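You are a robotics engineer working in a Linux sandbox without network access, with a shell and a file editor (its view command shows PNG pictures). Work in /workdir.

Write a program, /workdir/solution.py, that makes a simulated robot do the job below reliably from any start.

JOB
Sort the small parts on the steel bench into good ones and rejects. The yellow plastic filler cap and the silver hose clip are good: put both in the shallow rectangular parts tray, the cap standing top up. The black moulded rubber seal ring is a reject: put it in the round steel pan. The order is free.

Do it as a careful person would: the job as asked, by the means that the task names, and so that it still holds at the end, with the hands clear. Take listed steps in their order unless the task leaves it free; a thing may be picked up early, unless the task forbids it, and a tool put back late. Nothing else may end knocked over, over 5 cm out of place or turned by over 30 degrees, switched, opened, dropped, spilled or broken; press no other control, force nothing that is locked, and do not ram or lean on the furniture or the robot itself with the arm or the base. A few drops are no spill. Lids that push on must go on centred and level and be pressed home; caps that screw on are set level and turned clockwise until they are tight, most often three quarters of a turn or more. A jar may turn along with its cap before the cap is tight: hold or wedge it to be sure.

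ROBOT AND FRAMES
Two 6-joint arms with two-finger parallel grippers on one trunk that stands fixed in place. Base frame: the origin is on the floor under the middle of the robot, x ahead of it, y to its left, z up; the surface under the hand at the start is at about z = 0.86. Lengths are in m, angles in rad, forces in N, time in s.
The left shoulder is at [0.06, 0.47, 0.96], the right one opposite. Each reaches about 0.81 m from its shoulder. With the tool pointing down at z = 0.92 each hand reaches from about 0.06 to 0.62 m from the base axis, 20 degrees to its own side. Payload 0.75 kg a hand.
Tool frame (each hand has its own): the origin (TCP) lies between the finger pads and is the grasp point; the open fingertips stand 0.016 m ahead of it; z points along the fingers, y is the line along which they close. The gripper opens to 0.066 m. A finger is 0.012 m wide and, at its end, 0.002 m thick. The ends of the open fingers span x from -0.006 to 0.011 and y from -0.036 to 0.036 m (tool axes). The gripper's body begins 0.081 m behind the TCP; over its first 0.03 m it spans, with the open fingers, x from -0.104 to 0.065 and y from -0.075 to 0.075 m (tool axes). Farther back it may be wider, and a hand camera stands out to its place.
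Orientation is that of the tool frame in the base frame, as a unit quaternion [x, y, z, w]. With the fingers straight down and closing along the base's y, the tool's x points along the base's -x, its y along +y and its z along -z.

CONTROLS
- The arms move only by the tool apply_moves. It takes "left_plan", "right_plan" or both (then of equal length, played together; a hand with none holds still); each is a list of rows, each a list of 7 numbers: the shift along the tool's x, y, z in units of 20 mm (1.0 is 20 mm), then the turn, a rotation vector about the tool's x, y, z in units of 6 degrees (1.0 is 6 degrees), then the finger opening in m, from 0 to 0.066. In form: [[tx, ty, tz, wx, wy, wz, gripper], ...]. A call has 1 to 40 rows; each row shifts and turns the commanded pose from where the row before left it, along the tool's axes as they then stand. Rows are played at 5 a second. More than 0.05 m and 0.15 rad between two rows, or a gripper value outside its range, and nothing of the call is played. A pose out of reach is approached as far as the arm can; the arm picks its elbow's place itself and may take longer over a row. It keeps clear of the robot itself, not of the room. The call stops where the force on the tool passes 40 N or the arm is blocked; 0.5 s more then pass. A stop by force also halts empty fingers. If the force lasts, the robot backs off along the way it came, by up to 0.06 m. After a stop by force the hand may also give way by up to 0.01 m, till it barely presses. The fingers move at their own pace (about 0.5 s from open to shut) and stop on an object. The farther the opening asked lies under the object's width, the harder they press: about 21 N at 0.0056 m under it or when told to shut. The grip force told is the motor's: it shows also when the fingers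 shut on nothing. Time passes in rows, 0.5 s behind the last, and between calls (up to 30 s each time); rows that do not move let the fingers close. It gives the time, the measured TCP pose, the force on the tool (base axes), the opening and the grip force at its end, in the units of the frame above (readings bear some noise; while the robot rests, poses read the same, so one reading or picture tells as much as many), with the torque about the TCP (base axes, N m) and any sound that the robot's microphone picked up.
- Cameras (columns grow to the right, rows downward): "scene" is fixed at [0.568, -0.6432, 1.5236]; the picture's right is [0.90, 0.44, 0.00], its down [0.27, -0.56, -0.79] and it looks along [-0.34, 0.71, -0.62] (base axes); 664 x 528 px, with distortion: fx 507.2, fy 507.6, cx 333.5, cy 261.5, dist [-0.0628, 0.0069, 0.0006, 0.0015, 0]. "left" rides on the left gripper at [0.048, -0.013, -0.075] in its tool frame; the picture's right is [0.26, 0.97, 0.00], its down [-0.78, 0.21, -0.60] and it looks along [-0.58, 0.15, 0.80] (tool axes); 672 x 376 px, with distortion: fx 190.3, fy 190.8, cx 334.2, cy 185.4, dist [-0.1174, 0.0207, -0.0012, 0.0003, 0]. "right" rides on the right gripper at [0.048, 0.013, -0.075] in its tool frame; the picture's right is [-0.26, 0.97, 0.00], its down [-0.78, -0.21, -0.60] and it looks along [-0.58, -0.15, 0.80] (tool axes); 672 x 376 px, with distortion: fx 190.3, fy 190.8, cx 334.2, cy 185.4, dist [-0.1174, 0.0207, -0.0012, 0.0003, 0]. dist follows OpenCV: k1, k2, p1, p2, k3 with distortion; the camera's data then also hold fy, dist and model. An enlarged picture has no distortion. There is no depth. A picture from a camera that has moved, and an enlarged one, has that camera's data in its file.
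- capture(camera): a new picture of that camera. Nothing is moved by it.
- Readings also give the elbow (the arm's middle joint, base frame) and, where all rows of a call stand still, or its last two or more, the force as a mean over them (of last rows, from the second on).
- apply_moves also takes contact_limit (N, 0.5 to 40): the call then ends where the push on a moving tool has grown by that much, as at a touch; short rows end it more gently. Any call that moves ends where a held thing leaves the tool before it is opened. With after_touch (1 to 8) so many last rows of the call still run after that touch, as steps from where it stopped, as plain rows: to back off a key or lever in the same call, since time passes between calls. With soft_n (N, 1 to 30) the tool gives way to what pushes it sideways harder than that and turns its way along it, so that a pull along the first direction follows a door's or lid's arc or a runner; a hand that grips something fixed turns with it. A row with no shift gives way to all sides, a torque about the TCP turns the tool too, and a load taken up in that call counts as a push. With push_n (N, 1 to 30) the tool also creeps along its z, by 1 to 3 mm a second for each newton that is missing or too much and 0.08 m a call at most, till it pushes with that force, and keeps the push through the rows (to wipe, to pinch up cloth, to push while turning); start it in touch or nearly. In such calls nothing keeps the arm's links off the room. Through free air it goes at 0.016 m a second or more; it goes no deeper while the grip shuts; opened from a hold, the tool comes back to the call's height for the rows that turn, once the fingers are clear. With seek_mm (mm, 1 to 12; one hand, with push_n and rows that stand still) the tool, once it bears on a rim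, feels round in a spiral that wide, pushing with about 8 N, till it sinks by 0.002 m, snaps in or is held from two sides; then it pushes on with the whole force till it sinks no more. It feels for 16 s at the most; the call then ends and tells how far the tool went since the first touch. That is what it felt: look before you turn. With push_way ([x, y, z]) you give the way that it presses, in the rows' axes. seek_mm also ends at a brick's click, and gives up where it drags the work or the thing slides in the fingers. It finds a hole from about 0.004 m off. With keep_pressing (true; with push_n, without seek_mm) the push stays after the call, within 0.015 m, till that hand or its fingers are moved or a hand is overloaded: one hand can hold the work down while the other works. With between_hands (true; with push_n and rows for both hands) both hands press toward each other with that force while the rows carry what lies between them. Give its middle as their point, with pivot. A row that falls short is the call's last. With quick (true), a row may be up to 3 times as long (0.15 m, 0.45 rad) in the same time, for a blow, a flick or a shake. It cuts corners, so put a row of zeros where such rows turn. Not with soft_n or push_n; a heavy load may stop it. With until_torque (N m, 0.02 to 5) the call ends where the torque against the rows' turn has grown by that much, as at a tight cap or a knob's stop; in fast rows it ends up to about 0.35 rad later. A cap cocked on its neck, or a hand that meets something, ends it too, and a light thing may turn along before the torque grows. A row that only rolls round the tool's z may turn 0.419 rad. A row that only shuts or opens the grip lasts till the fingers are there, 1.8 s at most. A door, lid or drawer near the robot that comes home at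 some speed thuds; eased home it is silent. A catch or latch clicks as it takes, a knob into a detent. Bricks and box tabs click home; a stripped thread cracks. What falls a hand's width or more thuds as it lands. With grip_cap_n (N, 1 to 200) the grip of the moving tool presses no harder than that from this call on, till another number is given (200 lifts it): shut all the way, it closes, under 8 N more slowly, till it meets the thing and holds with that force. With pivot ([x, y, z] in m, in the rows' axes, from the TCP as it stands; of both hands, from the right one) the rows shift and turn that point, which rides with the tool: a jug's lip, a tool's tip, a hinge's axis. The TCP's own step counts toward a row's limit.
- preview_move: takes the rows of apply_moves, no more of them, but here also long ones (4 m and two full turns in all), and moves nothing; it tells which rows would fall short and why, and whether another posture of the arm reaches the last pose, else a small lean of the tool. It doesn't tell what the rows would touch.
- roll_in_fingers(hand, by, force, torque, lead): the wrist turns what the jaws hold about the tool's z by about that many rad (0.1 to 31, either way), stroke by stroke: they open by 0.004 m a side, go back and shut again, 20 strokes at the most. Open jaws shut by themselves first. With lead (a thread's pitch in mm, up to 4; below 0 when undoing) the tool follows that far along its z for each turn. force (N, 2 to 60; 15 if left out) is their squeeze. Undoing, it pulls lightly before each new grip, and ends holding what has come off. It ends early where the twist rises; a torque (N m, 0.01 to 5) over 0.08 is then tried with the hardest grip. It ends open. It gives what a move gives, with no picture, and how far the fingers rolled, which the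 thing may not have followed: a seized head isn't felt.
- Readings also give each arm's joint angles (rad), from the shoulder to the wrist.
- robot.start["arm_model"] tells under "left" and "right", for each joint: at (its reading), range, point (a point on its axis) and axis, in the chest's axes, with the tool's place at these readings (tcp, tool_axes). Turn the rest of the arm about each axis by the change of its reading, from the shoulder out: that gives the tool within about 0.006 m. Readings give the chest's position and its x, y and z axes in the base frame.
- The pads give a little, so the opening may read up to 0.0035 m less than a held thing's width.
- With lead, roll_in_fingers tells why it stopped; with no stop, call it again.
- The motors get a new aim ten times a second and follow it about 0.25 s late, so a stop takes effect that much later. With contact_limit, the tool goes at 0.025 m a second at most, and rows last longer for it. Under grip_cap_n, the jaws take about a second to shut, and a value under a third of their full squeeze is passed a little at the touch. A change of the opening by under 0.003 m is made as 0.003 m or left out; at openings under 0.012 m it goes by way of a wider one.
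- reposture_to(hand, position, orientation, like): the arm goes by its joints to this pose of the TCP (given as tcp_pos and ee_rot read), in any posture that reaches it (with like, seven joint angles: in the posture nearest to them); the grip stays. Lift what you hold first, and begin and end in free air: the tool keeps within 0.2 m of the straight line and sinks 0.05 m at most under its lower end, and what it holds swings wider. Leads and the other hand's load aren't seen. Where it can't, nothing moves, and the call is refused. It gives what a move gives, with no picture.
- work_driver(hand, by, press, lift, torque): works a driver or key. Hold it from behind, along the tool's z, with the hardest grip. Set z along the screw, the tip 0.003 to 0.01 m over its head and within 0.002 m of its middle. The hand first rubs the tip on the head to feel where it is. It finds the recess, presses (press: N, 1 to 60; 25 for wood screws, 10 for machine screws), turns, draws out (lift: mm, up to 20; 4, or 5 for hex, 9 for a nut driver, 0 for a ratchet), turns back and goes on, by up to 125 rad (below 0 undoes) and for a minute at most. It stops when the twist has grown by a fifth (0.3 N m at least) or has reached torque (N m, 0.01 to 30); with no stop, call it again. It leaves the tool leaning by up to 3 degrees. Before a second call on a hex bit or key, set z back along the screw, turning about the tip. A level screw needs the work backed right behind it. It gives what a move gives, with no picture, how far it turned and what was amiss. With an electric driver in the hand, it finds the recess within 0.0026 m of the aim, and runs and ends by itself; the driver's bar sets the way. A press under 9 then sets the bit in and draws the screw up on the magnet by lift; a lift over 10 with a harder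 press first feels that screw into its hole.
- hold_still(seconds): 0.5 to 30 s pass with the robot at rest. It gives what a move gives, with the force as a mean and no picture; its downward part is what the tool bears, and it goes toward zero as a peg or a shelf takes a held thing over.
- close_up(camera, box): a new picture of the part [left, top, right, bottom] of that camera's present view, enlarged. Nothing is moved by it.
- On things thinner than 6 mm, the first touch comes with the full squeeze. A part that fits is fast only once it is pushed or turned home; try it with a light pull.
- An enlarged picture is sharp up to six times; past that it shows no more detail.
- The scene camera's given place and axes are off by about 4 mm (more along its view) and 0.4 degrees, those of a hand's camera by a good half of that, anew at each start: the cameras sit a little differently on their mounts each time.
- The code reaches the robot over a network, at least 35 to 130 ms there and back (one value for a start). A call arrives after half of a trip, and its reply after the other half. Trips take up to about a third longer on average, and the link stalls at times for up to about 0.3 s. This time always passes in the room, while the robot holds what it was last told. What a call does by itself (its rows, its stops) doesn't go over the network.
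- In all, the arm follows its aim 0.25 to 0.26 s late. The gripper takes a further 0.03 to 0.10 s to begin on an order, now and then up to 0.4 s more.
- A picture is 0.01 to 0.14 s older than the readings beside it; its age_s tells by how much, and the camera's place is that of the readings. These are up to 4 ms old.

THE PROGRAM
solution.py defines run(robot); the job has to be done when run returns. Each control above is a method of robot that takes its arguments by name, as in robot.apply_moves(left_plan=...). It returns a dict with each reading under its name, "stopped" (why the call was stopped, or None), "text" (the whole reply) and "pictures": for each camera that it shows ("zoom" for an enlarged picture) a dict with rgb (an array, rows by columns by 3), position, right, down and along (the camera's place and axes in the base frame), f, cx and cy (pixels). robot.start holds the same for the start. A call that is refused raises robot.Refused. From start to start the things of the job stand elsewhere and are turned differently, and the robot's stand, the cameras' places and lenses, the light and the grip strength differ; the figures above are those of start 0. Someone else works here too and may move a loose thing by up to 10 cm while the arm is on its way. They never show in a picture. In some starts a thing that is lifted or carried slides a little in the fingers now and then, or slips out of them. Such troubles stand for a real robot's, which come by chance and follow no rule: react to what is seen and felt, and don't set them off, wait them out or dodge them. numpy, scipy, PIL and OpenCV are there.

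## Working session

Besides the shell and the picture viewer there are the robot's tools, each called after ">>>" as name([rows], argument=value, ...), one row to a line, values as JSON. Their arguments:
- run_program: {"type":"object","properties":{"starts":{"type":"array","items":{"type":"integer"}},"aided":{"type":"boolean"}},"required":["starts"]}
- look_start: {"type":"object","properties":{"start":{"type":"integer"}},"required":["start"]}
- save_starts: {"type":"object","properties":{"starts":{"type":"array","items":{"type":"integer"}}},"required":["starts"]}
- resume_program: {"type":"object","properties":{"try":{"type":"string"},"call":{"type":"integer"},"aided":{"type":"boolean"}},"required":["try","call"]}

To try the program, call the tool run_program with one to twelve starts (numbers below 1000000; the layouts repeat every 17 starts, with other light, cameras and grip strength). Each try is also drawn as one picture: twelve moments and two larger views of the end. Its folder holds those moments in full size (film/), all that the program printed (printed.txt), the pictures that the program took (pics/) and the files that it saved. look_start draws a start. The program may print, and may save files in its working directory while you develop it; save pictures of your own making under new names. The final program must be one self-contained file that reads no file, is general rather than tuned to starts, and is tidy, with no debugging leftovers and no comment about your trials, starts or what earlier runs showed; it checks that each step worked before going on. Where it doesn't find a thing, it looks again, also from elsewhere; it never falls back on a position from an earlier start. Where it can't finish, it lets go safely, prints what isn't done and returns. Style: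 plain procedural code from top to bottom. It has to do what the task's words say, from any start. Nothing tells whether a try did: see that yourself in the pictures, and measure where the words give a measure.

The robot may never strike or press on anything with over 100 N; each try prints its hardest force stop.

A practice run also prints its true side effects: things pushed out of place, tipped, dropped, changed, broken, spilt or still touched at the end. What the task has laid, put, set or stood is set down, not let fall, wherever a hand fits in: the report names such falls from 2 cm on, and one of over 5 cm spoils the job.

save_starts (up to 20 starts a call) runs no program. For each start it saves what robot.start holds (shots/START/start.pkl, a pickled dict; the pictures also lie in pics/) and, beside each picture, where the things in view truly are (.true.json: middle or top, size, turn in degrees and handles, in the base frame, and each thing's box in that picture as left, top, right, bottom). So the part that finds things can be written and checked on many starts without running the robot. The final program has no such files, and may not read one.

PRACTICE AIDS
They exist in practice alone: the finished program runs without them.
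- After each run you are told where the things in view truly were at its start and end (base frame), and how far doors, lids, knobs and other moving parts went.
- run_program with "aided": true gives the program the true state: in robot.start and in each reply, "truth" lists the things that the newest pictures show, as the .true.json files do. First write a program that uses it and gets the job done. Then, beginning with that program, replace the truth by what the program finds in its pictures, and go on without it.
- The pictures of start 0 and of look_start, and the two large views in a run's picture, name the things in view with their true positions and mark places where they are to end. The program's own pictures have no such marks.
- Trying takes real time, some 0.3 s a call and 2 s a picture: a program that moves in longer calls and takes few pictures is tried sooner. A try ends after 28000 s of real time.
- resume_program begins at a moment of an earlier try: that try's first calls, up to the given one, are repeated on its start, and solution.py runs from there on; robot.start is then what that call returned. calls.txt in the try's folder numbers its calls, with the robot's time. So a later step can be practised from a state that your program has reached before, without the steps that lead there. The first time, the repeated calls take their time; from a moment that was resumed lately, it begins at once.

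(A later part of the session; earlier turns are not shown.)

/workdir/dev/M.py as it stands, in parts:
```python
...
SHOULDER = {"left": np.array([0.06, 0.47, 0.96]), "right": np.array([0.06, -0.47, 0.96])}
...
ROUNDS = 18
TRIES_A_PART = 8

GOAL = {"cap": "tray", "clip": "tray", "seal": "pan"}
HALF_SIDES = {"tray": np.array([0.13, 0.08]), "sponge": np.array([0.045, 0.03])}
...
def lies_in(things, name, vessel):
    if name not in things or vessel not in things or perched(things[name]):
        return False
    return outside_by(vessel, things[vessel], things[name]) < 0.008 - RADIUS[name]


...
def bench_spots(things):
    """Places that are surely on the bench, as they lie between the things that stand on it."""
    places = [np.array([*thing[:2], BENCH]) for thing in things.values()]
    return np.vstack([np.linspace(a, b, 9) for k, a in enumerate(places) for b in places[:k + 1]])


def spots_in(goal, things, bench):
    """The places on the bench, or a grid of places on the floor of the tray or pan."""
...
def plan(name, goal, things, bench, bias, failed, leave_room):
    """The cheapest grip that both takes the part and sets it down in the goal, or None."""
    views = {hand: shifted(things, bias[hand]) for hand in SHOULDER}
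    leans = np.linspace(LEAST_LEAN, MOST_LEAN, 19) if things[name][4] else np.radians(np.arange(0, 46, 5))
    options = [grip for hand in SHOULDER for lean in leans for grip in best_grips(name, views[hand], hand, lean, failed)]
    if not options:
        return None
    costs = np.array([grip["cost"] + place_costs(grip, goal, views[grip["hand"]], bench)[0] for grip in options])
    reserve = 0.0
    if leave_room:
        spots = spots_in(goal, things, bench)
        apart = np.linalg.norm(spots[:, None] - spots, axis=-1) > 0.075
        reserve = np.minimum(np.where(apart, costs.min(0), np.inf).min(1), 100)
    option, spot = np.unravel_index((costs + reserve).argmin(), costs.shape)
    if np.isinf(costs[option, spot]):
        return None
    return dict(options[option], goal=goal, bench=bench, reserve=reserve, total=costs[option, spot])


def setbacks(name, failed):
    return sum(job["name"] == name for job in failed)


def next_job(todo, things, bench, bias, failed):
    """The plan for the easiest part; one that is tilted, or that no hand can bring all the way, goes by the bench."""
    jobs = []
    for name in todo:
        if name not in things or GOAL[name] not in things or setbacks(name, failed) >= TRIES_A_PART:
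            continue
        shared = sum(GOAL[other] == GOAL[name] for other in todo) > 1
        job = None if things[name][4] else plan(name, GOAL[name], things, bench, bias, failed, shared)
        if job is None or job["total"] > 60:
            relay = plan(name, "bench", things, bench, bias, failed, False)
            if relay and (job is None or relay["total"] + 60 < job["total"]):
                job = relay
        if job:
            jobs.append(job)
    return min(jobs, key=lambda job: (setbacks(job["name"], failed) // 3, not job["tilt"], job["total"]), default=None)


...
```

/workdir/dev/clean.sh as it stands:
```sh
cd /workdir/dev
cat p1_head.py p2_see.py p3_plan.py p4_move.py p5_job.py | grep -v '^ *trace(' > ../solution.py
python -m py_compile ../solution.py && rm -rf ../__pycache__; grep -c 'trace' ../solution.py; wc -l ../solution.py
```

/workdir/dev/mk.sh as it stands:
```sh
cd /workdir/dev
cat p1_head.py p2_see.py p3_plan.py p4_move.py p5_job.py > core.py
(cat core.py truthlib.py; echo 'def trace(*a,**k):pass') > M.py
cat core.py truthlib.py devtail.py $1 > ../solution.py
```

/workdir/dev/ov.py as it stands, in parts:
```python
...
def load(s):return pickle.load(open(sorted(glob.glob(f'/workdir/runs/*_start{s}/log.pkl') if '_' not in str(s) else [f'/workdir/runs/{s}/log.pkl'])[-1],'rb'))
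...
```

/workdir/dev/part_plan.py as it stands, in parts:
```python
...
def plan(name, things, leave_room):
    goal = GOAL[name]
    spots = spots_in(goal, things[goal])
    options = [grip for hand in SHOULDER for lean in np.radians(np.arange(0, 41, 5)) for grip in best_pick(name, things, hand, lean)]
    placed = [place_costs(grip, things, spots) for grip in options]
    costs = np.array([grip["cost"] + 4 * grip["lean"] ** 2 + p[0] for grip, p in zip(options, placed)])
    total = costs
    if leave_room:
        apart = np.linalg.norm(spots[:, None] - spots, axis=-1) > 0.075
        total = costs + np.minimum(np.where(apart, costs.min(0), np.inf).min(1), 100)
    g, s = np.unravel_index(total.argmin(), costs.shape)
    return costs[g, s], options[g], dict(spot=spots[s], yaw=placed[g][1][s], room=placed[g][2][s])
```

```bash
cd /workdir; ls runs | grep '^022'; python dev/rep.py 022 | cut -c1-260 | sed -n 1,200p
```

```text
022_start528
022_start529
022_start530
022_start531
022_start532
022_start533
022_start534
022_start535
022_start536
022_start537
022_start528 
    @5.8 seal->pan l0 c0.9 .90 .67 T-3.1 G8.3 SLIP at=[0.4109, 0.3081, 0.9783] FFalse ex0.93 
  @74.2 FOUND seal [390,286]y0t0 true [([0.397,0.282,0.869],0)] s.55 
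    @74.2 seal->pan l0 c1.8 .94 .74 T-2.6 G11.7 SLIP at=[0.4005, 0.313, 0.9743] FFalse ex0.93 
  @132.2 FOUND seal [387,286]y0t0 true [([0.394,0.281,0.869],0)] s.56 
    @132.2 cap->tray l30 c2.4 .95 .94 T-1.2 G45.4 s.86 S-1.1,45.4 .81 ex0.93 
  @207.5 FOUND seal [387,286]y-0t0 true [([0.394,0.281,0.869],0)] s.56 
    @207.5 seal->pan l0 c2.6 .89 .67 T-2.6 G11.4 s.82 S-2.9,11.2 .94 
    @247.5 clip->tray r35 c3.3 .92 .67 T1.8 G32.3 s.59 S5.0,32.3 .90
022_start529 
    @3.5 cap->tray l10 c0.6 .95 .04 N 
    @22.9 cap->tray l10 c0.6 .94 .94 T8.1 G46.5 s.74 S10.4,46.5 .91 
    @64.8 seal->pan l0 c0.9 .81 .71 T16.3 N 
    @86.6 seal->pan l0 c1.0 .77 .74 T5.2 G11.9 SLIP at=[0.3029, 0.1897, 0.9628] FFalse ex0.91 
  @146.7 FOUND seal [338,212]y-0t0 true [([0.322,0.196,0.865],0)] s.97(-18,-23,0) 
    @146.7 seal->pan l0 c1.0 .86 .68 T16.0 N 
    @164.6 clip->tray l25 c1.5 .86 .83 T7.1 G32.3 SLIP at=[0.3902, -0.0611, 0.9225] FFalse 
    @199.8 clip->tray l30 c1.9 .88 .86 T6.4 G35.0 s.78 S-2.9,35.0 .70 
    @252.2 seal->pan l0 c1.1 .89(8,19,-1) .78 T7.1 G8.3 s.72 S11.2,8.3 .94
022_start530 
    @5.9 cap->tray r0 c0.0 .97 .00 N 
    @29.0 cap->tray r0 c0.0 .97 .96 T-1.6 G45.6 SLIP at=[0.3393, -0.2448, 0.9359] FFalse ex0.95 
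  @95.0 FOUND cap [342,-246]y0t0 true [([0.334,-0.245,0.873],0)] s.97 
    @95.0 clip->tray r0 c0.0 .91 .93 T-0.9 G32.4 SLIP at=[0.3664, -0.1964, 0.9474] FFalse ex0.87 
  @159.9 FOUND cap [342,-250]y0t0 true [([0.334,-0.246,0.873],0)] s.96 
    @159.9 cap->tray r0 c0.6 .96 .90 T-2.5 G46.8 s.76 S-2.6,46.8 .95 
    @206.5 clip->tray r10 c1.0 .95 .95 T-0.3 G35.1 s.77 S0.7,34.7 .92 
    @256.1 seal->pan l10 c1.7 .78 .71 T5.0 G10.5 [LOST t281.5 +6s z0.968] FFalse 
    @289.6 seal->pan l10 c1.6 .84 .71 T5.6 G8.6 s.83 S6.9,8.6 .90
022_start531 
    @5.7 seal->pan l5 c0.9 .72 .69 T6.1 G8.4 s.63 SLIP at=[0.4724, 0.2805, 0.9573] S83.1,0.0 FFalse ex0.78 
  @73.4 FOUND seal [457,246]y0t0 true [([0.457,0.25,0.869],0)] s.56 
    @73.4 seal->pan l0 c0.9 .81 .76 T6.3 G11.1 SLIP at=[0.4756, 0.2796, 0.9677] FFalse ex0.83 
  @128.7 FOUND seal [462,250]y0t0 true [([0.462,0.254,0.869],0)] s.59 
    @128.7 seal->pan l0 c1.2 .94 .72 T6.1 G8.4 s.66 S6.3,8.4 .90 
    @164.9 clip->tray r30 c3.2 .88 .89 T2.8 G32.3 s.81 S4.0,32.3 .89 
    @207.0 cap->tray r45 c5.2 .94 .93 T1.8 G46.8 s.75 S0.6,46.6 .55
022_start532 
    @3.3 seal->pan l0 c0.9 .86 .76 T-0.8 G9.5 s.67 SLIP at=[0.4406, 0.4811, 0.9539] S71.8,0.0 FFalse ex0.92 
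  @71.1 FOUND seal [436,444]y-0t0 true [([0.436,0.454,0.869],0)] s.60 
    @71.1 seal->pan l0 c0.9 .81 .80 T-1.5 G11.8 SLIP at=[0.4485, 0.4774, 0.9725] FFalse ex0.85 
  @125.7 FOUND seal [437,443]y-0t0 true [([0.437,0.454,0.869],0)] s.54 
    @125.7 seal->pan l0 c1.2 .79 .72 T-1.3 G11.5 s.63 S-1.5,11.5 .90 
    @161.7 cap->tray l20 c1.4 .95 .95 T1.4 G45.9 s.74 S-0.7,45.9 .88 
    @206.6 clip->tray l35 c3.1 .89 .88 T0.7 G32.7 s.75 S-1.6,32.7 .66
022_start533 
    @5.6 cap->tray r0 c0.0 .98 .97 T3.0 G46.3 [LOST t31.1 +5s z0.945] FFalse 
    @39.5 cap->tray r0 c0.2 .96 .96 T2.5 G45.6 s.69 S2.8,45.6 .91 
    @82.8 clip->tray r10 c0.5 .91 .91 T3.0 G32.6 SLIP at=[0.5169, -0.1321, 0.9465] FFalse 
    @113.6 clip->tray r20 c2.2 .92 .89 T4.7 G35.3 [LOST t135.0 +3s z0.922] FFalse ex0.92 
  @172.4 FOUND clip [515,-154]y-156t0 true [([0.518,-0.159,0.869],0)] s.88 
    @172.4 clip->tray r5 c2.1 .92 .90 T4.5 G34.6 [LOST t190.3 +4s z0.933] FFalse 
    @197.7 seal->pan l15 c2.3 .62 .75 T-3.2 G12.0 SLIP at=[0.3419, 0.169, 0.9768] FFalse ex0.29 ex0.55 ex0.25 ex0.87 
  @355.4 FOUND seal [362,146]y0t0 true [([0.361,0.153,0.93],0)] s.97 
    @355.4 seal->pan l0 c1.8 .96 .81 T-0.8 G8.4 s.81 S2.0,8.4 .94 
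    @392.4 clip->tray r15 c2.9 .96 .94 T2.9 G41.8 s.78 S-2.3,41.8 .95
022_start534 
    @6.3 seal->pan l5 c0.9 .75 .71 T0.4 G11.7 s.73 S0.1,11.4 .91 
    @52.7 clip->tray r30 c3.3 .91(15,1,-3) .91 T-1.0 G32.6 SLIP at=[0.6091, -0.0926, 0.9353] FFalse 
    @89.9 cap->bench r15 c0.3 .95 .95 T-1.4 G46.0 SLIP at=[0.4172, -0.0049, 0.9102] FFalse 
    @127.4 cap->bench l20 c0.5 .96 .96 T2.0 G45.5 S4.9,45.5 
    @165.9 cap->bench l20 c0.5 .96 .95 T2.4 G45.3 S5.0,45.3 
    @206.0 cap->bench l20 c0.5 .95 .95 T2.1 G45.5 S4.9,45.5 
    @248.3 cap->bench l20 c0.5 .95 .96 T2.4 G45.8 S4.8,45.8 
    @289.4 cap->bench l20 c0.5 .96 .95 T2.0 G46.2 S4.8,46.2 
    @332.1 cap->bench l20 c0.5 .95 .96 T2.3 G46.6 S4.6,46.6 
    @373.9 cap->bench l20 c0.5 .96 .94 T2.1 G46.6 S4.8,46.6 
    @416.9 cap->bench l20 c0.5 .96 .95 T2.2 G46.2 S5.0,46.2 
    @457.4 cap->bench l20 c0.5 .96 .96 T1.9 G45.5 S4.9,45.5 
    @500.6 cap->bench l20 c0.5 .96 .96 T2.1 G45.3 S5.0,45.3 
    @542.7 cap->bench l20 c0.5 .96 .95 T2.3 G45.5 S4.8,45.5 
    @585.6 cap->bench l20 c0.5 .96 .96 T2.2 G45.8 S4.7,45.8 
    @626.6 cap->bench l20 c0.5 .96 .96 T1.8 G46.2 S4.7,46.2 
    @669.7 cap->bench l20 c0.5 .96 .96 T2.0 G46.6 S4.8,46.6 
    @713.2 cap->bench l20 c0.5 .96 .95 T1.9 G46.9 S5.0,46.9
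022_start535 
    @6.0 seal->pan l5 c1.0 .80 .71 T-1.9 G12.2 SLIP at=[0.4026, 0.0465, 0.9767] FFalse 
    @36.3 seal->pan l10 c1.2 .77 .71 T-2.9 G9.2 SLIP at=[0.4125, 0.035, 0.9788] FFalse ex0.89 
  @98.1 FOUND seal [381,11]y-0t0 true [([0.394,0.018,0.865],0)] s.95 
    @98.1 seal->pan l5 c1.2 .83 .75 T1.0 G12.2 s.78 S-0.3,11.8 .87 
    @138.6 clip->tray r25 c2.4 .92 .92 T1.1 G32.6 s.77 S3.0,32.6 .90 
    @179.7 cap->tray r35 c3.4 .89 .94 T-1.4 G46.6 s.72 S-1.9,46.6 [STOP t219.9 +21s z0.951] .59
022_start536 
    @6.0 clip->tray r10 c0.3 .89 .91 T-0.2 G32.3 SLIP at=[0.4026, -0.2713, 0.9358] FFalse 
    @37.2 cap->tray r5 c0.3 .96 .96 T0.5 G45.6 s.82 SLIP at=[0.5033, -0.1379, 0.912] S28.8,0.0 FFalse 
    @78.0 cap->tray r10 c0.7 .97 .95 T-0.8 G46.4 s.78 S4.4,46.4 .80 
    @124.9 seal->pan l0 c0.9 .75 .68 T-3.8 G8.4 s.57 s.57 S-4.0,8.4 .98 
    @179.1 clip->tray r20 c1.6 .91 .90 T1.5 G35.0 s.77 S2.3,35.0 .93
022_start537 
    @3.6 seal->pan l0 c0.9 .65(10,-21,1) N 
    @19.6 seal->pan l0 c0.9 .85 .72 T3.8 G8.6 s.79 S3.4,8.6 .90 
    @66.7 cap->tray l20 c1.8 .95 .96 T1.5 G46.0 SLIP at=[0.5265, 0.0998, 0.9627] FFalse ex0.00 ex0.00 ex0.00 ex0.81 
  @205.1 FOUND cap [366,183]y-102t140 true [([0.364,0.198,0.874],152)] s.36(5,15,0) 
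    @205.1 cap->bench l0+49 c15.2 .00(-7,24,-8) N ex0.89 
  @252.3 FOUND cap [367,185]y-109t154 true [([0.364,0.198,0.874],152)] s.63(-8,30,0) 
    @252.3 cap->bench l-10+64 c16.5 .00(5,-31,5) N ex0.89 
  @300.2 FOUND cap [367,186]y-121t135 true [([0.364,0.198,0.874],152)] s.49 
    @300.2 clip->tray l35 c2.9 .87 .85 T0.7 G32.4 SLIP at=[0.588, 0.0379, 0.9757] FFalse ex0.87 
  @367.4 FOUND cap [367,186]y-104t152 true [([0.364,0.198,0.874],152)] s.60(-8,29,0) ex0.75 
  @390.2 FOUND clip [573,17]y129t0 true [([0.562,0.036,0.869],0)] s.65(-10,28,0) 
    @390.2 clip->tray l35 c5.1 .56 .74 T-1.0 G32.8 s.75 S-1.0,32.8 .60 ex0.86 
  @462.4 FOUND cap [367,186]y-121t134 true [([0.364,0.198,0.874],152)] s.47(-7,15,0) 
    @462.4 cap->bench l-35+88 c7.9 .94(-14,15,-15) .98 T0.7 G46.8 short S-2.9,46.4 
    @507.2 cap->tray l15 c1.0 .90(13,-26,18) N 
    @524.2 cap->tray l20 c2.0 .95 .95 T3.4 G46.4 s.74 S5.3,46.0 .93
```

```bash
cd /workdir/dev; sh mk.sh; sh clean.sh; cat > t_534.py <<'E'
from M import *
import M,pickle
L=pickle.load(open('../runs/022_start534/log.pkl','rb'))
S=[e for e in L if e['tag']=='survey']
for e in S[1:5]:
    th=e['things'];print(e['t'],{n:np.round(t,3).tolist() for n,t in th.items()})
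th=S[4]['things'];print({n:np.round(t,3).tolist() for n,t in S[4]['T'].items()})
b={h:np.zeros(3) for h in SHOULDER}
bench=bench_spots(S[0]['things'])
for n in('cap','clip'):
    for g in('tray','bench'):
        for lr in (False,True):
            j=plan(n,g,th,bench,b,[],lr and g=='tray')
            print(n,g,lr,None if j is None else (j['hand'],np.degrees(j['lean']).round(),np.degrees(j['yaw']).round(),round(j['cost'],1),round(j['total'],1)))
E
python t_534.py; cmp ../solution.py safe2.py; ls ../runs/022_start534 ../runs/022_start534/film
```

```text
0
984 ../solution.py
52.7 {'pan': [0.445, 0.276, 0.86, -0.0, 0.0], 'tray': [0.61, -0.035, 0.86, 1.575, 0.0], 'sponge': [0.607, -0.208, 0.86, 0.005, 0.0], 'cap': [0.416, -0.035, 0.86, 0.0, 0.0], 'seal': [0.444, 0.249, 0.863, 0.0, 0.0], 'clip': [0.454, -0.198, 0.86, 0.471, 0.0]}
89.9 {'pan': [0.444, 0.276, 0.86, -0.0, 0.0], 'tray': [0.61, -0.035, 0.86, 1.575, 0.0], 'sponge': [0.607, -0.208, 0.86, 0.005, 0.0], 'cap': [0.416, -0.035, 0.86, -0.0, 0.0], 'seal': [0.444, 0.249, 0.863, 0.0, 0.0], 'clip': [0.595, -0.098, 0.863, 0.157, 0.0]}
127.4 {'pan': [0.445, 0.276, 0.86, -0.0, 0.0], 'tray': [0.61, -0.035, 0.86, 1.575, 0.0], 'sponge': [0.607, -0.208, 0.86, 0.006, 0.0], 'cap': [0.398, -0.011, 0.86, 0.0, 0.0], 'seal': [0.444, 0.249, 0.863, 0.0, 0.0], 'clip': [0.595, -0.098, 0.863, 0.157, 0.0]}
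165.9 {'pan': [0.444, 0.276, 0.86, -0.0, 0.0], 'tray': [0.61, -0.035, 0.86, 1.575, 0.0], 'sponge': [0.607, -0.208, 0.86, 0.006, 0.0], 'cap': [0.408, 0.003, 0.86, 0.0, 0.0], 'seal': [0.444, 0.249, 0.863, 0.0, 0.0], 'clip': [0.595, -0.098, 0.863, 0.157, 0.0]}
{'cap': [0.422, 0.007, 0.86, -1.431, 0.0], 'clip': [0.606, -0.094, 0.863, 0.14, 0.0], 'seal': [0.455, 0.256, 0.864, -1.798, 0.0], 'pan': [0.459, 0.278, 0.86, -1.553, 0.0], 'tray': [0.62, -0.03, 0.86, -1.571, 0.0], 'sponge': [0.62, -0.2, 0.86, 3.142, 0.0]}
cap tray False ('right', np.float64(45.0), np.float64(54.0), np.float64(2.5), np.float64(4.7))
cap tray True ('right', np.float64(40.0), np.float64(54.0), np.float64(1.9), np.float64(35.7))
cap bench False ('left', np.float64(15.0), np.float64(-53.0), np.float64(0.3), np.float64(0.4))
cap bench True ('left', np.float64(15.0), np.float64(-53.0), np.float64(0.3), np.float64(0.4))
clip tray False ('right', np.float64(35.0), np.float64(5.0), np.float64(3.2), np.float64(5.0))
clip tray True ('right', np.float64(35.0), np.float64(5.0), np.float64(3.2), np.float64(5.1))
clip bench False ('right', np.float64(30.0), np.float64(5.0), np.float64(3.1), np.float64(5.5))
clip bench True ('right', np.float64(30.0), np.float64(5.0), np.float64(3.1), np.float64(5.5))
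../runs/022_start534:
calls.txt
film
film.png
log.pkl
pics
printed.txt
solution.py
trace.txt

../runs/022_start534/film:
00_0s.png
01_44s.png
02_78s.png
03_127s.png
04_186s.png
05_277s.png
06_369s.png
07_457s.png
08_543s.png
09_627s.png
10_706s.png
11_762s.png
```

```bash
cd /workdir; grep '^@' runs/022_start534/trace.txt | grep -v CAND | sed -n 1,40p | cut -c1-220
```

```text
@6.3 SURVEY pan[449, 277]e[-15, -3] tray[610, -35]e[-10, -5] sponge[607, -208]e[-13, -8] cap[416, -35]e[-14, -5] seal[415, 78]e[-13, -4] clip[454, -198]e[-11, -6]y2
@6.3 JOB seal->pan left lean 5 yaw -48 shift -0.03 cost 0.0 total 0.9
@16.1 LOOK left seal p=0.75 at [424, 71, 862] d=[10, -7, 2] tilt 3 true-err [-4, -11, 2]
@17.8 LOOK left seal p=0.71 at [425, 75, 862] d=[1, 4, -1] tilt 2 true-err [-3, -7, 2]
@24.9 TOUCH above=0.4
@26.2 GRIP gap=11.7
@32.6 LOOK scene pan p=0.73 at [450, 277, 860] d=[0, 0, 0] tilt 0 true-err [-14, -3, 0]
@43.5 SET above=0.1 gap=11.4
@49.4 LOOK left seal p=0.91 at [455, 246, 866] d=[-5, -8, 1] tilt 3 true-err [0, -10, 2]
@52.7 SURVEY pan[445, 276]e[-14, -2] tray[610, -35]e[-10, -5] sponge[607, -208]e[-13, -8] cap[416, -35]e[-14, -5] seal[444, 249]e[-11, -7] clip[454, -198]e[-11, -6]y-1
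@52.7 JOB clip->tray right lean 30 yaw 25 shift 0.0 cost 1.1 total 3.3
@61.2 LOOK right clip p=0.91 at [469, -197, 857] d=[15, 1, -3] tilt 0 true-err [4, -5, -3]
@63.2 LOOK right clip p=0.91 at [467, -194, 860] d=[-2, 3, 3] tilt 1 true-err [3, -2, 0]
@70.6 TOUCH above=-1.0
@71.9 GRIP gap=32.6
@79.2 SLIP at=[0.6091, -0.0926, 0.9353]
@80.6 FAILED held=False
@89.9 SURVEY pan[444, 276]e[-15, -2] tray[610, -35]e[-10, -5] sponge[607, -208]e[-13, -8] cap[416, -35]e[-14, -5] seal[444, 249]e[-11, -7] clip[595, -98]e[-11, -5]y1
@89.9 JOB cap->bench right lean 15 yaw 50 shift 0.0 cost 0.3 total 0.3
@99.3 LOOK right cap p=0.95 at [434, -35, 860] d=[4, -4, 1] tilt 1 true-err [4, -5, 0]
@100.9 LOOK right cap p=0.95 at [433, -33, 861] d=[-1, 2, 1] tilt 1 true-err [3, -3, 1]
@109.0 TOUCH above=-1.4
@110.4 GRIP gap=46.0
@115.9 SLIP at=[0.4172, -0.0049, 0.9102]
@117.4 FAILED held=False
@127.4 SURVEY pan[445, 276]e[-14, -2] tray[610, -35]e[-10, -5] sponge[607, -208]e[-13, -8] cap[398, -11]e[-15, -5] seal[444, 249]e[-11, -7] clip[595, -98]e[-11, -5]y1
@127.4 JOB cap->bench left lean 20 yaw -54 shift 0.0 cost 0.5 total 0.5
@137.3 LOOK left cap p=0.96 at [407, -15, 866] d=[-1, -1, 4] tilt 1 true-err [-6, -9, 6]
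@138.8 LOOK left cap p=0.96 at [409, -14, 864] d=[2, 2, -2] tilt 1 true-err [-4, -8, 4]
@144.4 TOUCH above=2.0
@145.8 GRIP gap=45.5
@156.5 SET above=4.9 gap=45.5
@165.9 SURVEY pan[444, 276]e[-15, -2] tray[610, -35]e[-10, -5] sponge[607, -208]e[-13, -8] cap[408, 3]e[-14, -4] seal[444, 249]e[-11, -7] clip[595, -98]e[-11, -5]y1
@165.9 JOB cap->bench left lean 20 yaw -53 shift 0.0 cost 0.5 total 0.5
@176.3 LOOK left cap p=0.96 at [417, -2, 865] d=[-1, -3, 2] tilt 1 true-err [-5, -9, 5]
@177.8 LOOK left cap p=0.95 at [419, 0, 863] d=[1, 2, -2] tilt 1 true-err [-3, -7, 3]
@183.4 TOUCH above=2.4
@184.8 GRIP gap=45.3
@196.4 SET above=5.0 gap=45.3
@206.0 SURVEY pan[445, 277]e[-14, -1] tray[610, -35]e[-10, -5] sponge[607, -208]e[-13, -8] cap[406, 3]e[-14, -5] seal[444, 249]e[-11, -7] clip[595, -98]e[-11, -5]y1
```

```bash
cd /workdir/dev; cat t_show.py; grep '^@' ../runs/022_start537/trace.txt | grep -v CAND | sed -n 18,75p | cut -c1-250
```

```text
from M import *
import pickle,sys
from PIL import Image,ImageDraw
ims=[]
for a in sys.argv[1:]:
  run,t0,t1=a.split(':')
  for e in pickle.load(open(f'../runs/{run}/log.pkl','rb')):
    if float(t0)<=e['t']<=float(t1) and e['tag'] in('look','examine'):
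      for m in ([e['match']] if 'match' in e else e['options'][int(np.argmax(e['proofs']))]):
        p=m['picture'];im=Image.fromarray(p['rgb']);d=ImageDraw.Draw(im)
        for pts,_ in outline(p,e['name'],m['middle'],m['axes']):
            for u,v in project(p,pts):d.ellipse((u-1.5,v-1.5,u+1.5,v+1.5),fill='red')
        im.thumbnail((330,330));ImageDraw.Draw(im).text((3,3),f"{run[-3:]} {e['t']} {e.get('camera','ex')} {e['name']} {m['proof']:.2f}",fill='cyan');ims.append(im)
ims=ims[:16];o=Image.new('RGB',(1320,260*((len(ims)+3)//4)))
for i,im in enumerate(ims):o.paste(im,(i%4*330,i//4*260))
o.save('/tmp/a.png')
@85.6 TOUCH above=1.5
@87.1 GRIP gap=46.0
@93.0 SLIP at=[0.5265, 0.0998, 0.9627]
@95.8 FAILED held=False
@121.3 EXAMINE cap 0.00 0.00 -0.07 -0.07 -0.07 -0.07 -0.07 -0.07 -0.07 -0.07 -0.07 -0.07 -0.07 -0.07 | 0.00[511, 166, 863]y0t0 0.00[535, 162, 860]y-0t0 0.00[521, 154, 856]y-0t0
@142.1 EXAMINE cap 0.00 0.00 -0.07 -0.07 -0.07 -0.07 -0.07 -0.07 -0.07 -0.07 -0.07 -0.07 -0.07 -0.07 | 0.00[539, 175, 848]y0t0 0.00[538, 161, 857]y-0t0 0.00[522, 149, 860]y0t0
@164.8 EXAMINE cap 0.00 0.00 -0.07 -0.07 -0.07 -0.07 -0.07 -0.07 -0.07 -0.06 -0.07 -0.07 -0.07 -0.07 | 0.00[520, -24, 851]y-0t0 0.00[520, -32, 860]y-0t0 0.00[531, -36, 857]y-0t0
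@189.2 EXAMINE cap 0.64 0.65 0.79 0.68 0.81 0.58 0.39 0.35 0.53 0.32 0.54 -0.00 0.10 0.30 | 0.82[364, 184, 857]y74t29 0.88[367, 183, 861]y77t34 0.93[367, 181, 858]y78t40
@205.1 FOUND cap [366, 183]y-102t140 true [([0.364, 0.198, 0.874], 152)]
@205.1 LOOK scene cap p=0.36 at [371, 198, 860] d=[5, 15, 0] tilt 140 true-err [7, 0, 8]
@205.1 SURVEY pan[423, 479]e[-6, 18] tray[566, 78]e[-4, 8] sponge[565, -89]e[-5, 11] seal[432, 497]e[4, 20] clip[412, -58]e[-4, 9]y1 cap[366, 183]e[2, -15]
@205.1 JOB cap->bench left lean 0+49 yaw -102 shift 0.0 cost 15.2 total 15.2
@211.4 LOOK left cap p=1.00 at [365, 183, 856] d=[-7, 24, -8] tilt 144 true-err [1, -15, 4]
@211.4 NOPICK 
@236.3 EXAMINE cap 0.68 0.54 0.89 0.85 0.85 0.88 0.64 0.56 0.58 0.53 0.70 0.69 0.23 -0.01 | 0.95[363, 186, 857]y75t29 0.93[368, 184, 867]y77t29 1.00[369, 183, 865]y71t26
@252.3 FOUND cap [367, 185]y-109t154 true [([0.364, 0.198, 0.874], 152)]
@252.3 LOOK scene cap p=0.63 at [359, 215, 860] d=[-8, 30, 0] tilt 154 true-err [-5, 17, 8]
@252.3 SURVEY pan[424, 479]e[-5, 18] tray[566, 78]e[-4, 8] sponge[565, -89]e[-5, 11] seal[432, 497]e[4, 20] clip[412, -58]e[-4, 9]y1 cap[359, 215]e[-5, 17]
@252.3 JOB cap->bench left lean -10+64 yaw -109 shift 0.0 cost 16.5 total 16.5
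@259.1 LOOK left cap p=1.00 at [363, 185, 861] d=[5, -31, 5] tilt 153 true-err [-1, -13, 9]
@259.1 NOPICK 
@284.7 EXAMINE cap 0.74 0.57 0.87 0.85 0.89 0.50 0.55 0.45 0.53 0.51 0.72 0.55 0.17 0.26 | 0.96[363, 186, 859]y74t32 0.91[367, 188, 873]y71t35 1.00[370, 184, 860]y59t45
@300.2 FOUND cap [367, 186]y-121t135 true [([0.364, 0.198, 0.874], 152)]
@300.2 LOOK scene cap p=0.49 at [360, 200, 860] d=[-7, 14, 0] tilt 135 true-err [-4, 2, 8]
@300.2 SURVEY pan[424, 479]e[-5, 18] tray[566, 78]e[-4, 8] sponge[565, -89]e[-5, 11] seal[432, 497]e[4, 20] clip[412, -58]e[-4, 9]y1 cap[360, 200]e[-4, 2]
@300.2 JOB clip->tray left lean 35 yaw -78 shift 0.0 cost 2.1 total 2.9
@306.9 LOOK left clip p=0.87 at [421, -79, 871] d=[6, 9, 10] tilt 3 true-err [6, -12, 11]
@308.9 LOOK left clip p=0.85 at [419, -78, 867] d=[-2, 1, -3] tilt 2 true-err [3, -11, 7]
@314.8 TOUCH above=0.7
@316.2 GRIP gap=32.4
@323.4 SLIP at=[0.588, 0.0379, 0.9757]
@325.8 FAILED held=False
@352.6 EXAMINE cap 0.73 0.56 0.87 0.77 0.87 0.54 0.67 0.24 0.50 0.53 0.67 0.54 0.17 0.00 | 0.92[364, 187, 856]y76t29 0.91[368, 185, 870]y78t28 1.00[370, 185, 866]y76t28
@367.4 FOUND cap [367, 186]y-104t152 true [([0.364, 0.198, 0.874], 152)]
@367.4 LOOK scene cap p=0.60 at [360, 214, 860] d=[-8, 29, 0] tilt 152 true-err [-4, 16, 8]
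@376.1 EXAMINE clip 0.75 0.74 0.50 0.50 0.50 0.26 0.40 0.42 0.53 0.51 0.67 0.32 0.28 0.26 | 0.80[570, 17, 869]y0t0 0.74[574, 17, 871]y0t0 0.71[576, 17, 873]y0t0
@390.2 FOUND clip [573, 17]y129t0 true [([0.562, 0.036, 0.869], 0)]
@390.2 LOOK scene clip p=0.65 at [562, 45, 860] d=[-10, 28, 0] tilt 0 true-err [-3, 13, -3]
@390.2 SURVEY pan[424, 479]e[-5, 18] tray[566, 78]e[-4, 8] sponge[565, -89]e[-5, 11] seal[432, 497]e[4, 20] clip[562, 45]e[-3, 13]y-0 cap[360, 214]e[-4, 16]
@390.2 JOB clip->tray left lean 35 yaw -41 shift 0.0 cost 3.8 total 5.1
@395.8 LOOK left clip p=0.56 at [568, 25, 877] d=[-2, 0, 7] tilt 3 true-err [3, -7, 14]
@398.0 LOOK left clip p=0.74 at [569, 27, 872] d=[0, 1, 2] tilt 1 true-err [4, -5, 9]
@402.9 TOUCH above=-1.0
@404.3 GRIP gap=32.8
@409.9 LOOK scene tray p=0.75 at [570, 82, 860] d=[4, 4, 0] tilt 0 true-err [-3, 8, 0]
@418.6 SET above=-1.0 gap=32.8
@425.8 LOOK left clip p=0.60 at [590, 41, 877] d=[-3, 1, 5] tilt 3 true-err [4, -8, 14]
@447.4 EXAMINE cap 0.76 0.75 0.86 0.82 0.86 0.52 0.55 0.43 0.52 0.50 0.71 0.53 0.16 0.23 | 0.89[363, 186, 858]y74t31 0.91[367, 187, 872]y72t34 1.00[370, 184, 860]y59t46
@462.4 FOUND cap [367, 186]y-121t134 true [([0.364, 0.198, 0.874], 152)]
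@462.4 LOOK scene cap p=0.47 at [360, 200, 860] d=[-7, 15, 0] tilt 134 true-err [-4, 2, 8]
@462.4 SURVEY pan[423, 479]e[-6, 18] tray[567, 80]e[-4, 8] sponge[565, -89]e[-5, 11] seal[432, 497]e[4, 20] clip[583, 59]e[-2, 9]y49 cap[367, 186]e[3, -12]
@462.4 JOB cap->bench left lean -35+88 yaw -121 shift 0.0 cost 7.9 total 7.9
@469.0 LOOK left cap p=0.94 at [360, 183, 854] d=[-14, 15, -15] tilt 146 true-err [-4, -15, 2]
@471.8 LOOK left cap p=0.98 at [360, 188, 847] d=[0, 5, -6] tilt 149 true-err [-4, -10, -5]
@478.6 TOUCH above=0.7
@480.0 GRIP gap=46.8
@497.2 SET above=-2.9 gap=46.4
@507.2 SURVEY pan[423, 479]e[-6, 18] tray[567, 80]e[-4, 8] sponge[565, -89]e[-5, 11] cap[370, 102]e[-4, 11] seal[432, 497]e[4, 20] clip[583, 59]e[-2, 9]y49
```

```bash
cd /workdir/dev; for s in 529 530; do grep '^@' ../runs/022_start$s/trace.txt | grep -v CAND | sed -n 1,8p | cut -c1-250; done; grep '^@' ../runs/022_start529/trace.txt | grep -v CAND | sed -n 14,22p | cut -c1-250; awk '$1>76 && $1<84' ../runs/022_start529/trace.txt | grep -v '^@' | head -30
```

```text
@3.5 SURVEY pan[404, 463]e[-5, -9] tray[565, 116]e[-5, -4] sponge[569, -50] cap[377, 115]e[-3, -5] seal[330, 199]e[-2, -7] clip[392, -67]e[-2, -3]y0
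@3.5 JOB cap->tray left lean 10 yaw -48 shift 0.0 cost 0.1 total 0.6
@12.6 LOOK left cap p=0.95 at [391, 126, 853] d=[13, 11, -7] tilt 1 true-err [11, 6, -7]
@14.2 LOOK left cap p=0.04 at [379, 123, 845] d=[-12, -3, -8] tilt 0 true-err [58, 2, -15]
@14.2 NOPICK 
@22.9 SURVEY pan[404, 463]e[-5, -9] tray[565, 115]e[-5, -5] sponge[562, -51]e[-8, -1] cap[319, 115]e[-2, -6] seal[330, 199]e[-2, -7] clip[392, -67]e[-2, -3]y-0
@22.9 JOB cap->tray left lean 10 yaw -72 shift 0.0 cost 0.2 total 0.6
@32.2 LOOK left cap p=0.94 at [330, 128, 850] d=[-2, 2, -3] tilt 1 true-err [9, 7, -10]
@5.9 SURVEY pan[340, 143]e[-2, 5] tray[519, -176]e[-1, 4] sponge[517, -342]e[-3, 8] cap[329, -175]e[-1, 5] seal[295, -71]e[-1, 5] clip[260, -185]e[0, 6]y-0
@5.9 JOB cap->tray right lean 0 yaw 28 shift 0.0 cost 0.0 total 0.0
@16.9 LOOK right cap p=0.97 at [335, -180, 864] d=[6, -5, 4] tilt 0 true-err [5, 0, 4]
@19.6 LOOK right cap p=0.00 at [335, -193, 871] d=[0, -13, 8] tilt 0 true-err [3, 53, 11]
@19.6 NOPICK 
@29.0 SURVEY pan[340, 143]e[-2, 5] tray[519, -176]e[-1, 4] sponge[517, -342]e[-3, 8] cap[331, -240]e[-1, 6] seal[295, -71]e[-1, 5] clip[260, -185]e[0, 6]y0
@29.0 JOB cap->tray right lean 0 yaw 59 shift 0.0 cost 0.0 total 0.0
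@39.7 LOOK right cap p=0.97 at [338, -247, 864] d=[1, -2, 0] tilt 1 true-err [6, -1, 4]
@60.2 LOOK left cap p=0.91 at [558, 183, 856] d=[6, 10, 4] tilt 1 true-err [7, 7, -7]
@64.8 SURVEY pan[404, 463]e[-5, -9] tray[564, 118]e[-5, -5] sponge[561, -51]e[-9, -1] cap[547, 172]e[-4, -4] seal[330, 199]e[-2, -7] clip[392, -67]e[-2, -3]y-0
@64.8 JOB seal->pan left lean 0 yaw -44 shift -0.03 cost 0.0 total 0.9
@72.8 LOOK left seal p=0.81 at [341, 218, 850] d=[4, 12, 1] tilt 4 true-err [9, 12, -10]
@75.3 LOOK left seal p=0.71 at [336, 212, 848] d=[-6, -6, -1] tilt 5 true-err [4, 6, -12]
@78.3 TOUCH above=16.3
@78.3 NOPICK 
@86.6 SURVEY pan[404, 463]e[-5, -9] tray[564, 117]e[-5, -6] sponge[555, -51]e[-15, -1] cap[547, 172]e[-4, -4] seal[319, 191]e[-2, -7] clip[392, -67]e[-2, -3]y0
@86.6 JOB seal->pan left lean 0 yaw -75 shift 0.03 cost 0.1 total 1.0
    76.5 left n=2 [0.3653, 0.2372, 0.8807] gap 0.0327 F [5.1, 0.4, 20.4]  
    77.5 left n=2 [0.3651, 0.2367, 0.8808] gap 0.0323 F [5.4, 8.2, 34.4]  
    78.3 left n=1 [0.3648, 0.2364, 0.8809] gap 0.0323 F [-0.2, 11.7, 18.6]  
    79.4 left n=3 [0.3647, 0.2358, 0.8804] gap 0.0455 F [-3.9, 13.8, 12.6]  
    80.8 left n=4 [0.3548, 0.2345, 0.895] gap 0.0462 F [-0.8, 1.6, -8.9]  
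    81.9 left n=3 [0.3642, 0.2336, 0.921] gap 0.0462 F [-1.6, -0.3, -9.1]  
    82.9 left n=2 [0.3638, 0.2355, 0.9614] gap 0.0462 F [-0.5, -1.1, -8.8]  
    83.8 left n=2 [0.3644, 0.2369, 0.9749] gap 0.0462 F [0.9, 0.8, -9.1]  
```

```bash
cd /workdir/dev; awk '{t=$1; sub("@","",t); if ((t+0>72 && t+0<79)||(t+0>94 && t+0<104)||(t+0>152 && t+0<160)) print}' ../runs/022_start529/trace.txt | grep -v CAND | cut -c1-200
```

```text
    72.8 left n=13 [0.3595, 0.2319, 0.9551] gap 0.033 F [-9.7, 9.5, -2.7]  
@72.8 LOOK left seal p=0.81 at [341, 218, 850] d=[4, 12, 1] tilt 4 true-err [9, 12, -10]
    74.5 left n=4 [0.3682, 0.2326, 0.8923] gap 0.033 F [1.0, -2.5, 7.0]  
    75.3 left n=1 [0.3659, 0.2365, 0.8869] gap 0.033 F [-1.4, -0.8, 4.0]  
@75.3 LOOK left seal p=0.71 at [336, 212, 848] d=[-6, -6, -1] tilt 5 true-err [4, 6, -12]
    76.5 left n=2 [0.3653, 0.2372, 0.8807] gap 0.0327 F [5.1, 0.4, 20.4]  
    77.5 left n=2 [0.3651, 0.2367, 0.8808] gap 0.0323 F [5.4, 8.2, 34.4]  
    78.3 left n=1 [0.3648, 0.2364, 0.8809] gap 0.0323 F [-0.2, 11.7, 18.6]  
@78.3 TOUCH above=16.3
@78.3 NOPICK 
    95.2 left n=17 [0.299, 0.1996, 0.9525] gap 0.033 F [-8.1, 9.5, -1.5]  
@95.2 LOOK left seal p=0.77 at [334, 205, 854] d=[9, 2, 5] tilt 5 true-err [13, 7, -6]
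    96.9 left n=4 [0.3099, 0.1882, 0.8964] gap 0.033 F [1.6, -2.0, 6.3]  
    97.6 left n=1 [0.3069, 0.193, 0.8907] gap 0.033 F [1.6, -3.2, 5.9]  
@97.6 LOOK left seal p=0.74 at [329, 200, 853] d=[-5, -6, -1] tilt 4 true-err [8, 2, -7]
    98.9 left n=2 [0.3035, 0.1916, 0.8796] gap 0.033 F [2.4, -2.3, 5.7]  
    99.8 left n=1 [0.3024, 0.1907, 0.8743] gap 0.033 F [-5.4, 9.2, 4.6]  
    100.5 left n=1 [0.3028, 0.1904, 0.8743] gap 0.0327 F [1.0, 3.3, 15.7]  
    101.3 left n=1 [0.3029, 0.1903, 0.8743] gap 0.0327 F [1.2, 6.9, 24.4]  
    102.0 left n=1 [0.3024, 0.1904, 0.8744] gap 0.033 F [-5.7, 12.8, 8.7]  
@102.0 TOUCH above=5.2
    103.4 left n=3 [0.3018, 0.1892, 0.8736] gap 0.0119 F [-2.6, 7.4, 8.1]  
@103.4 GRIP gap=11.9
    152.3 left n=4 [0.3483, 0.2309, 0.8925] gap 0.033 F [0.4, -2.6, 6.7]  
    153.0 left n=1 [0.3433, 0.2363, 0.8853] gap 0.033 F [1.8, -2.4, 6.1]  
@153.0 LOOK left seal p=0.68 at [326, 203, 848] d=[-6, -6, 0] tilt 4 true-err [4, 7, -12]
    154.3 left n=2 [0.3427, 0.2366, 0.8807] gap 0.0323 F [3.1, 1.5, 21.9]  
    155.3 left n=2 [0.3429, 0.2353, 0.8805] gap 0.0314 F [0.4, 10.5, 36.8]  
    156.3 left n=1 [0.3428, 0.2351, 0.8807] gap 0.0317 F [1.4, 9.9, 23.4]  
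@156.3 TOUCH above=16.0
@156.3 NOPICK 
    157.6 left n=3 [0.343, 0.2341, 0.8804] gap 0.0449 F [0.2, 8.8, 18.3]  
    159.0 left n=4 [0.3337, 0.2345, 0.8965] gap 0.0455 F [-0.2, 0.0, -8.8]  
```

```bash
cd /workdir; for p in 014 015 016 017 018 019 020 022; do python dev/rep.py $p | awk -v p=$p '/^0/{run=$1} /->/{n[$2]++; if ($0 ~ /T[-0-9.]+ N/ || $0 ~ /G[0-9.]+ N/) print run, $0}' | cut -c1-150; done; for p in 014 015 016 017 018 019 020 022; do python dev/rep.py $p; done | grep -o -E '(seal|cap|clip)->(pan|tray|bench)' | sort | uniq -c; head -30 runs/021_start2003/calls.txt; for d in runs/021*; do echo $d $(tail -1 $d/calls.txt | cut -c1-60); done
```

```text
016_start503     @140.6 cap->bench l20-30 c13.8 .94(-9,15,-13) .75 T28.0 N 
016_start503     @387.8 cap->tray l40 c31.8 .60 .84 T20.3 N ex0.89 
017_start518     @76.0 seal->pan l0 c1.0 .89 .59 T10.1 N ex0.90 
017_start519     @332.6 cap->bench l10+10 c0.2 .80 .74 T-0.3 G56.7 N ex0.64 
017_start519     @462.1 cap->bench l5+5 c1.0 .86 .82 T-0.8 G56.7 N ex0.57 ex0.47 ex0.08 RIB yellow=[ 0. -0.01 -0.02] facings=[-0.32 -0.36 0.19] ex0.11
022_start529     @64.8 seal->pan l0 c0.9 .81 .71 T16.3 N 
022_start529     @146.7 seal->pan l0 c1.0 .86 .68 T16.0 N 
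     32 cap->bench
    109 cap->tray
    106 clip->tray
    123 seal->pan
1 2.2 s apply_moves
2 3.6 s apply_moves
3 3.7 s capture
4 6.4 s close_up
5 6.7 s close_up
6 7.0 s close_up
7 7.5 s close_up
8 7.9 s close_up
9 13.4 s apply_moves
10 13.5 s capture
11 13.6 s close_up
12 15.1 s apply_moves
13 15.2 s capture
14 15.3 s close_up
15 16.7 s apply_moves
16 17.7 s apply_moves
17 18.5 s apply_moves
18 19.3 s apply_moves
19 20.1 s apply_moves
20 20.9 s apply_moves
21 21.7 s apply_moves
22 23.1 s apply_moves
23 24.6 s apply_moves
24 25.8 s apply_moves
25 26.6 s apply_moves
26 29.4 s apply_moves
27 29.5 s capture
28 31.0 s apply_moves
29 32.4 s apply_moves
30 33.6 s apply_moves
runs/021_start2001 155 166.1 s close_up
runs/021_start2002 142 136.6 s close_up
runs/021_start2003 151 155.6 s close_up
runs/021_start2004 143 146.3 s close_up
runs/021_start2005 141 140.2 s close_up
runs/021_start2006 163 180.9 s close_up
runs/021_start2007 159 175.8 s close_up
runs/021_start2008 177 187.4 s close_up
runs/021_start2009 178 193.7 s close_up
runs/021_start2010 165 169.7 s close_up
runs/021_start2011 179 196.1 s close_up
runs/021_start2012 155 149.0 s close_up
```

```bash
cd /workdir/dev; python - <<'E'
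s=open('p3_plan.py').read()
old=s[s.index("    reserve = 0.0\n    if leave_room:"):s.index("def setbacks")]
new='''    spots, reserve = spots_in(goal, things, bench), 0.0
    if leave_room:
        apart = np.linalg.norm(spots[:, None] - spots, axis=-1) > 0.075
        reserve = np.minimum(np.where(apart, costs.min(0), np.inf).min(1), 100)
    option, spot = np.unravel_index((costs + reserve).argmin(), costs.shape)
    if np.isinf(costs[option, spot]):
        return None
    way = np.linalg.norm(spots[spot] - things[name][:3])
    return dict(options[option], goal=goal, bench=bench, reserve=reserve, total=costs[option, spot], way=way)


'''
s=s.replace(old,new)
old=s[s.index("        shared = sum("):s.index("        if job:\n")]
new='''        goal = GOAL[name]
        shared = any(other != name and GOAL[other] == goal and not lies_in(things, other, goal) for other in todo)
        job = None if things[name][4] else plan(name, goal, things, bench, bias, failed, shared)
        if job is None or job["total"] > RELAY_COST:
            relay = plan(name, "bench", things, bench, bias, failed, False)
            if relay and (relay["tilt"] or relay["way"] > 0.04):
                relay["total"] += RELAY_COST
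                job = relay if job is None or relay["total"] < job["total"] else job
'''
s=s.replace(old,new)
open('p3_plan.py','w').write(s)
s=open('p1_head.py').read()
s=s.replace("TRIES_A_PART = 8\n","TRIES_A_PART = 8\nRELAY_COST = 60\n")
open('p1_head.py','w').write(s)
E
sh mk.sh; sh clean.sh; diff ../solution.py safe2.py
cat > t_534.py <<'E'
from M import *
import M,pickle,glob
L=pickle.load(open('../runs/022_start534/log.pkl','rb'))
S=[e for e in L if e['tag']=='survey']
b={'left':np.array([.011,-.003,.003]),'right':np.array([.017,.002,.001])}
bench=bench_spots(S[0]['things'])
d=lambda j:None if j is None else (j['name'],j['goal'],j['hand'],int(np.degrees(j['lean'])),int(np.degrees(j['yaw'])),round(float(j['cost']),1),round(float(j['total']),1))
for k in (2,4):
  th=S[k]['things']
  for todo in (['cap','clip'],['cap'],['clip']):print(k,todo,d(next_job(todo,th,bench,b,[])))
E
python t_534.py
```

```text
0
987 ../solution.py
23d22
< RELAY_COST = 60
631c630
<     spots, reserve = spots_in(goal, things, bench), 0.0
---
>     reserve = 0.0
632a632
>         spots = spots_in(goal, things, bench)
638,639c638
<     way = np.linalg.norm(spots[spot] - things[name][:3])
<     return dict(options[option], goal=goal, bench=bench, reserve=reserve, total=costs[option, spot], way=way)
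---
>     return dict(options[option], goal=goal, bench=bench, reserve=reserve, total=costs[option, spot])
652,655c651,653
<         goal = GOAL[name]
<         shared = any(other != name and GOAL[other] == goal and not lies_in(things, other, goal) for other in todo)
<         job = None if things[name][4] else plan(name, goal, things, bench, bias, failed, shared)
<         if job is None or job["total"] > RELAY_COST:
---
>         shared = sum(GOAL[other] == GOAL[name] for other in todo) > 1
>         job = None if things[name][4] else plan(name, GOAL[name], things, bench, bias, failed, shared)
>         if job is None or job["total"] > 60:
657,659c655,656
<             if relay and (relay["tilt"] or relay["way"] > 0.04):
<                 relay["total"] += RELAY_COST
<                 job = relay if job is None or relay["total"] < job["total"] else job
---
>             if relay and (job is None or relay["total"] + 60 < job["total"]):
>                 job = relay
2 ['cap', 'clip'] ('cap', 'tray', 'right', 45, 49, 2.5, 5.7)
2 ['cap'] ('cap', 'tray', 'right', 45, 49, 2.5, 5.7)
2 ['clip'] ('clip', 'tray', 'right', 35, 4, 3.8, 6.4)
4 ['cap', 'clip'] ('cap', 'tray', 'right', 45, 52, 2.5, 5.7)
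4 ['cap'] ('cap', 'tray', 'right', 45, 52, 2.5, 5.7)
4 ['clip'] ('clip', 'tray', 'right', 35, 4, 3.8, 6.4)
```

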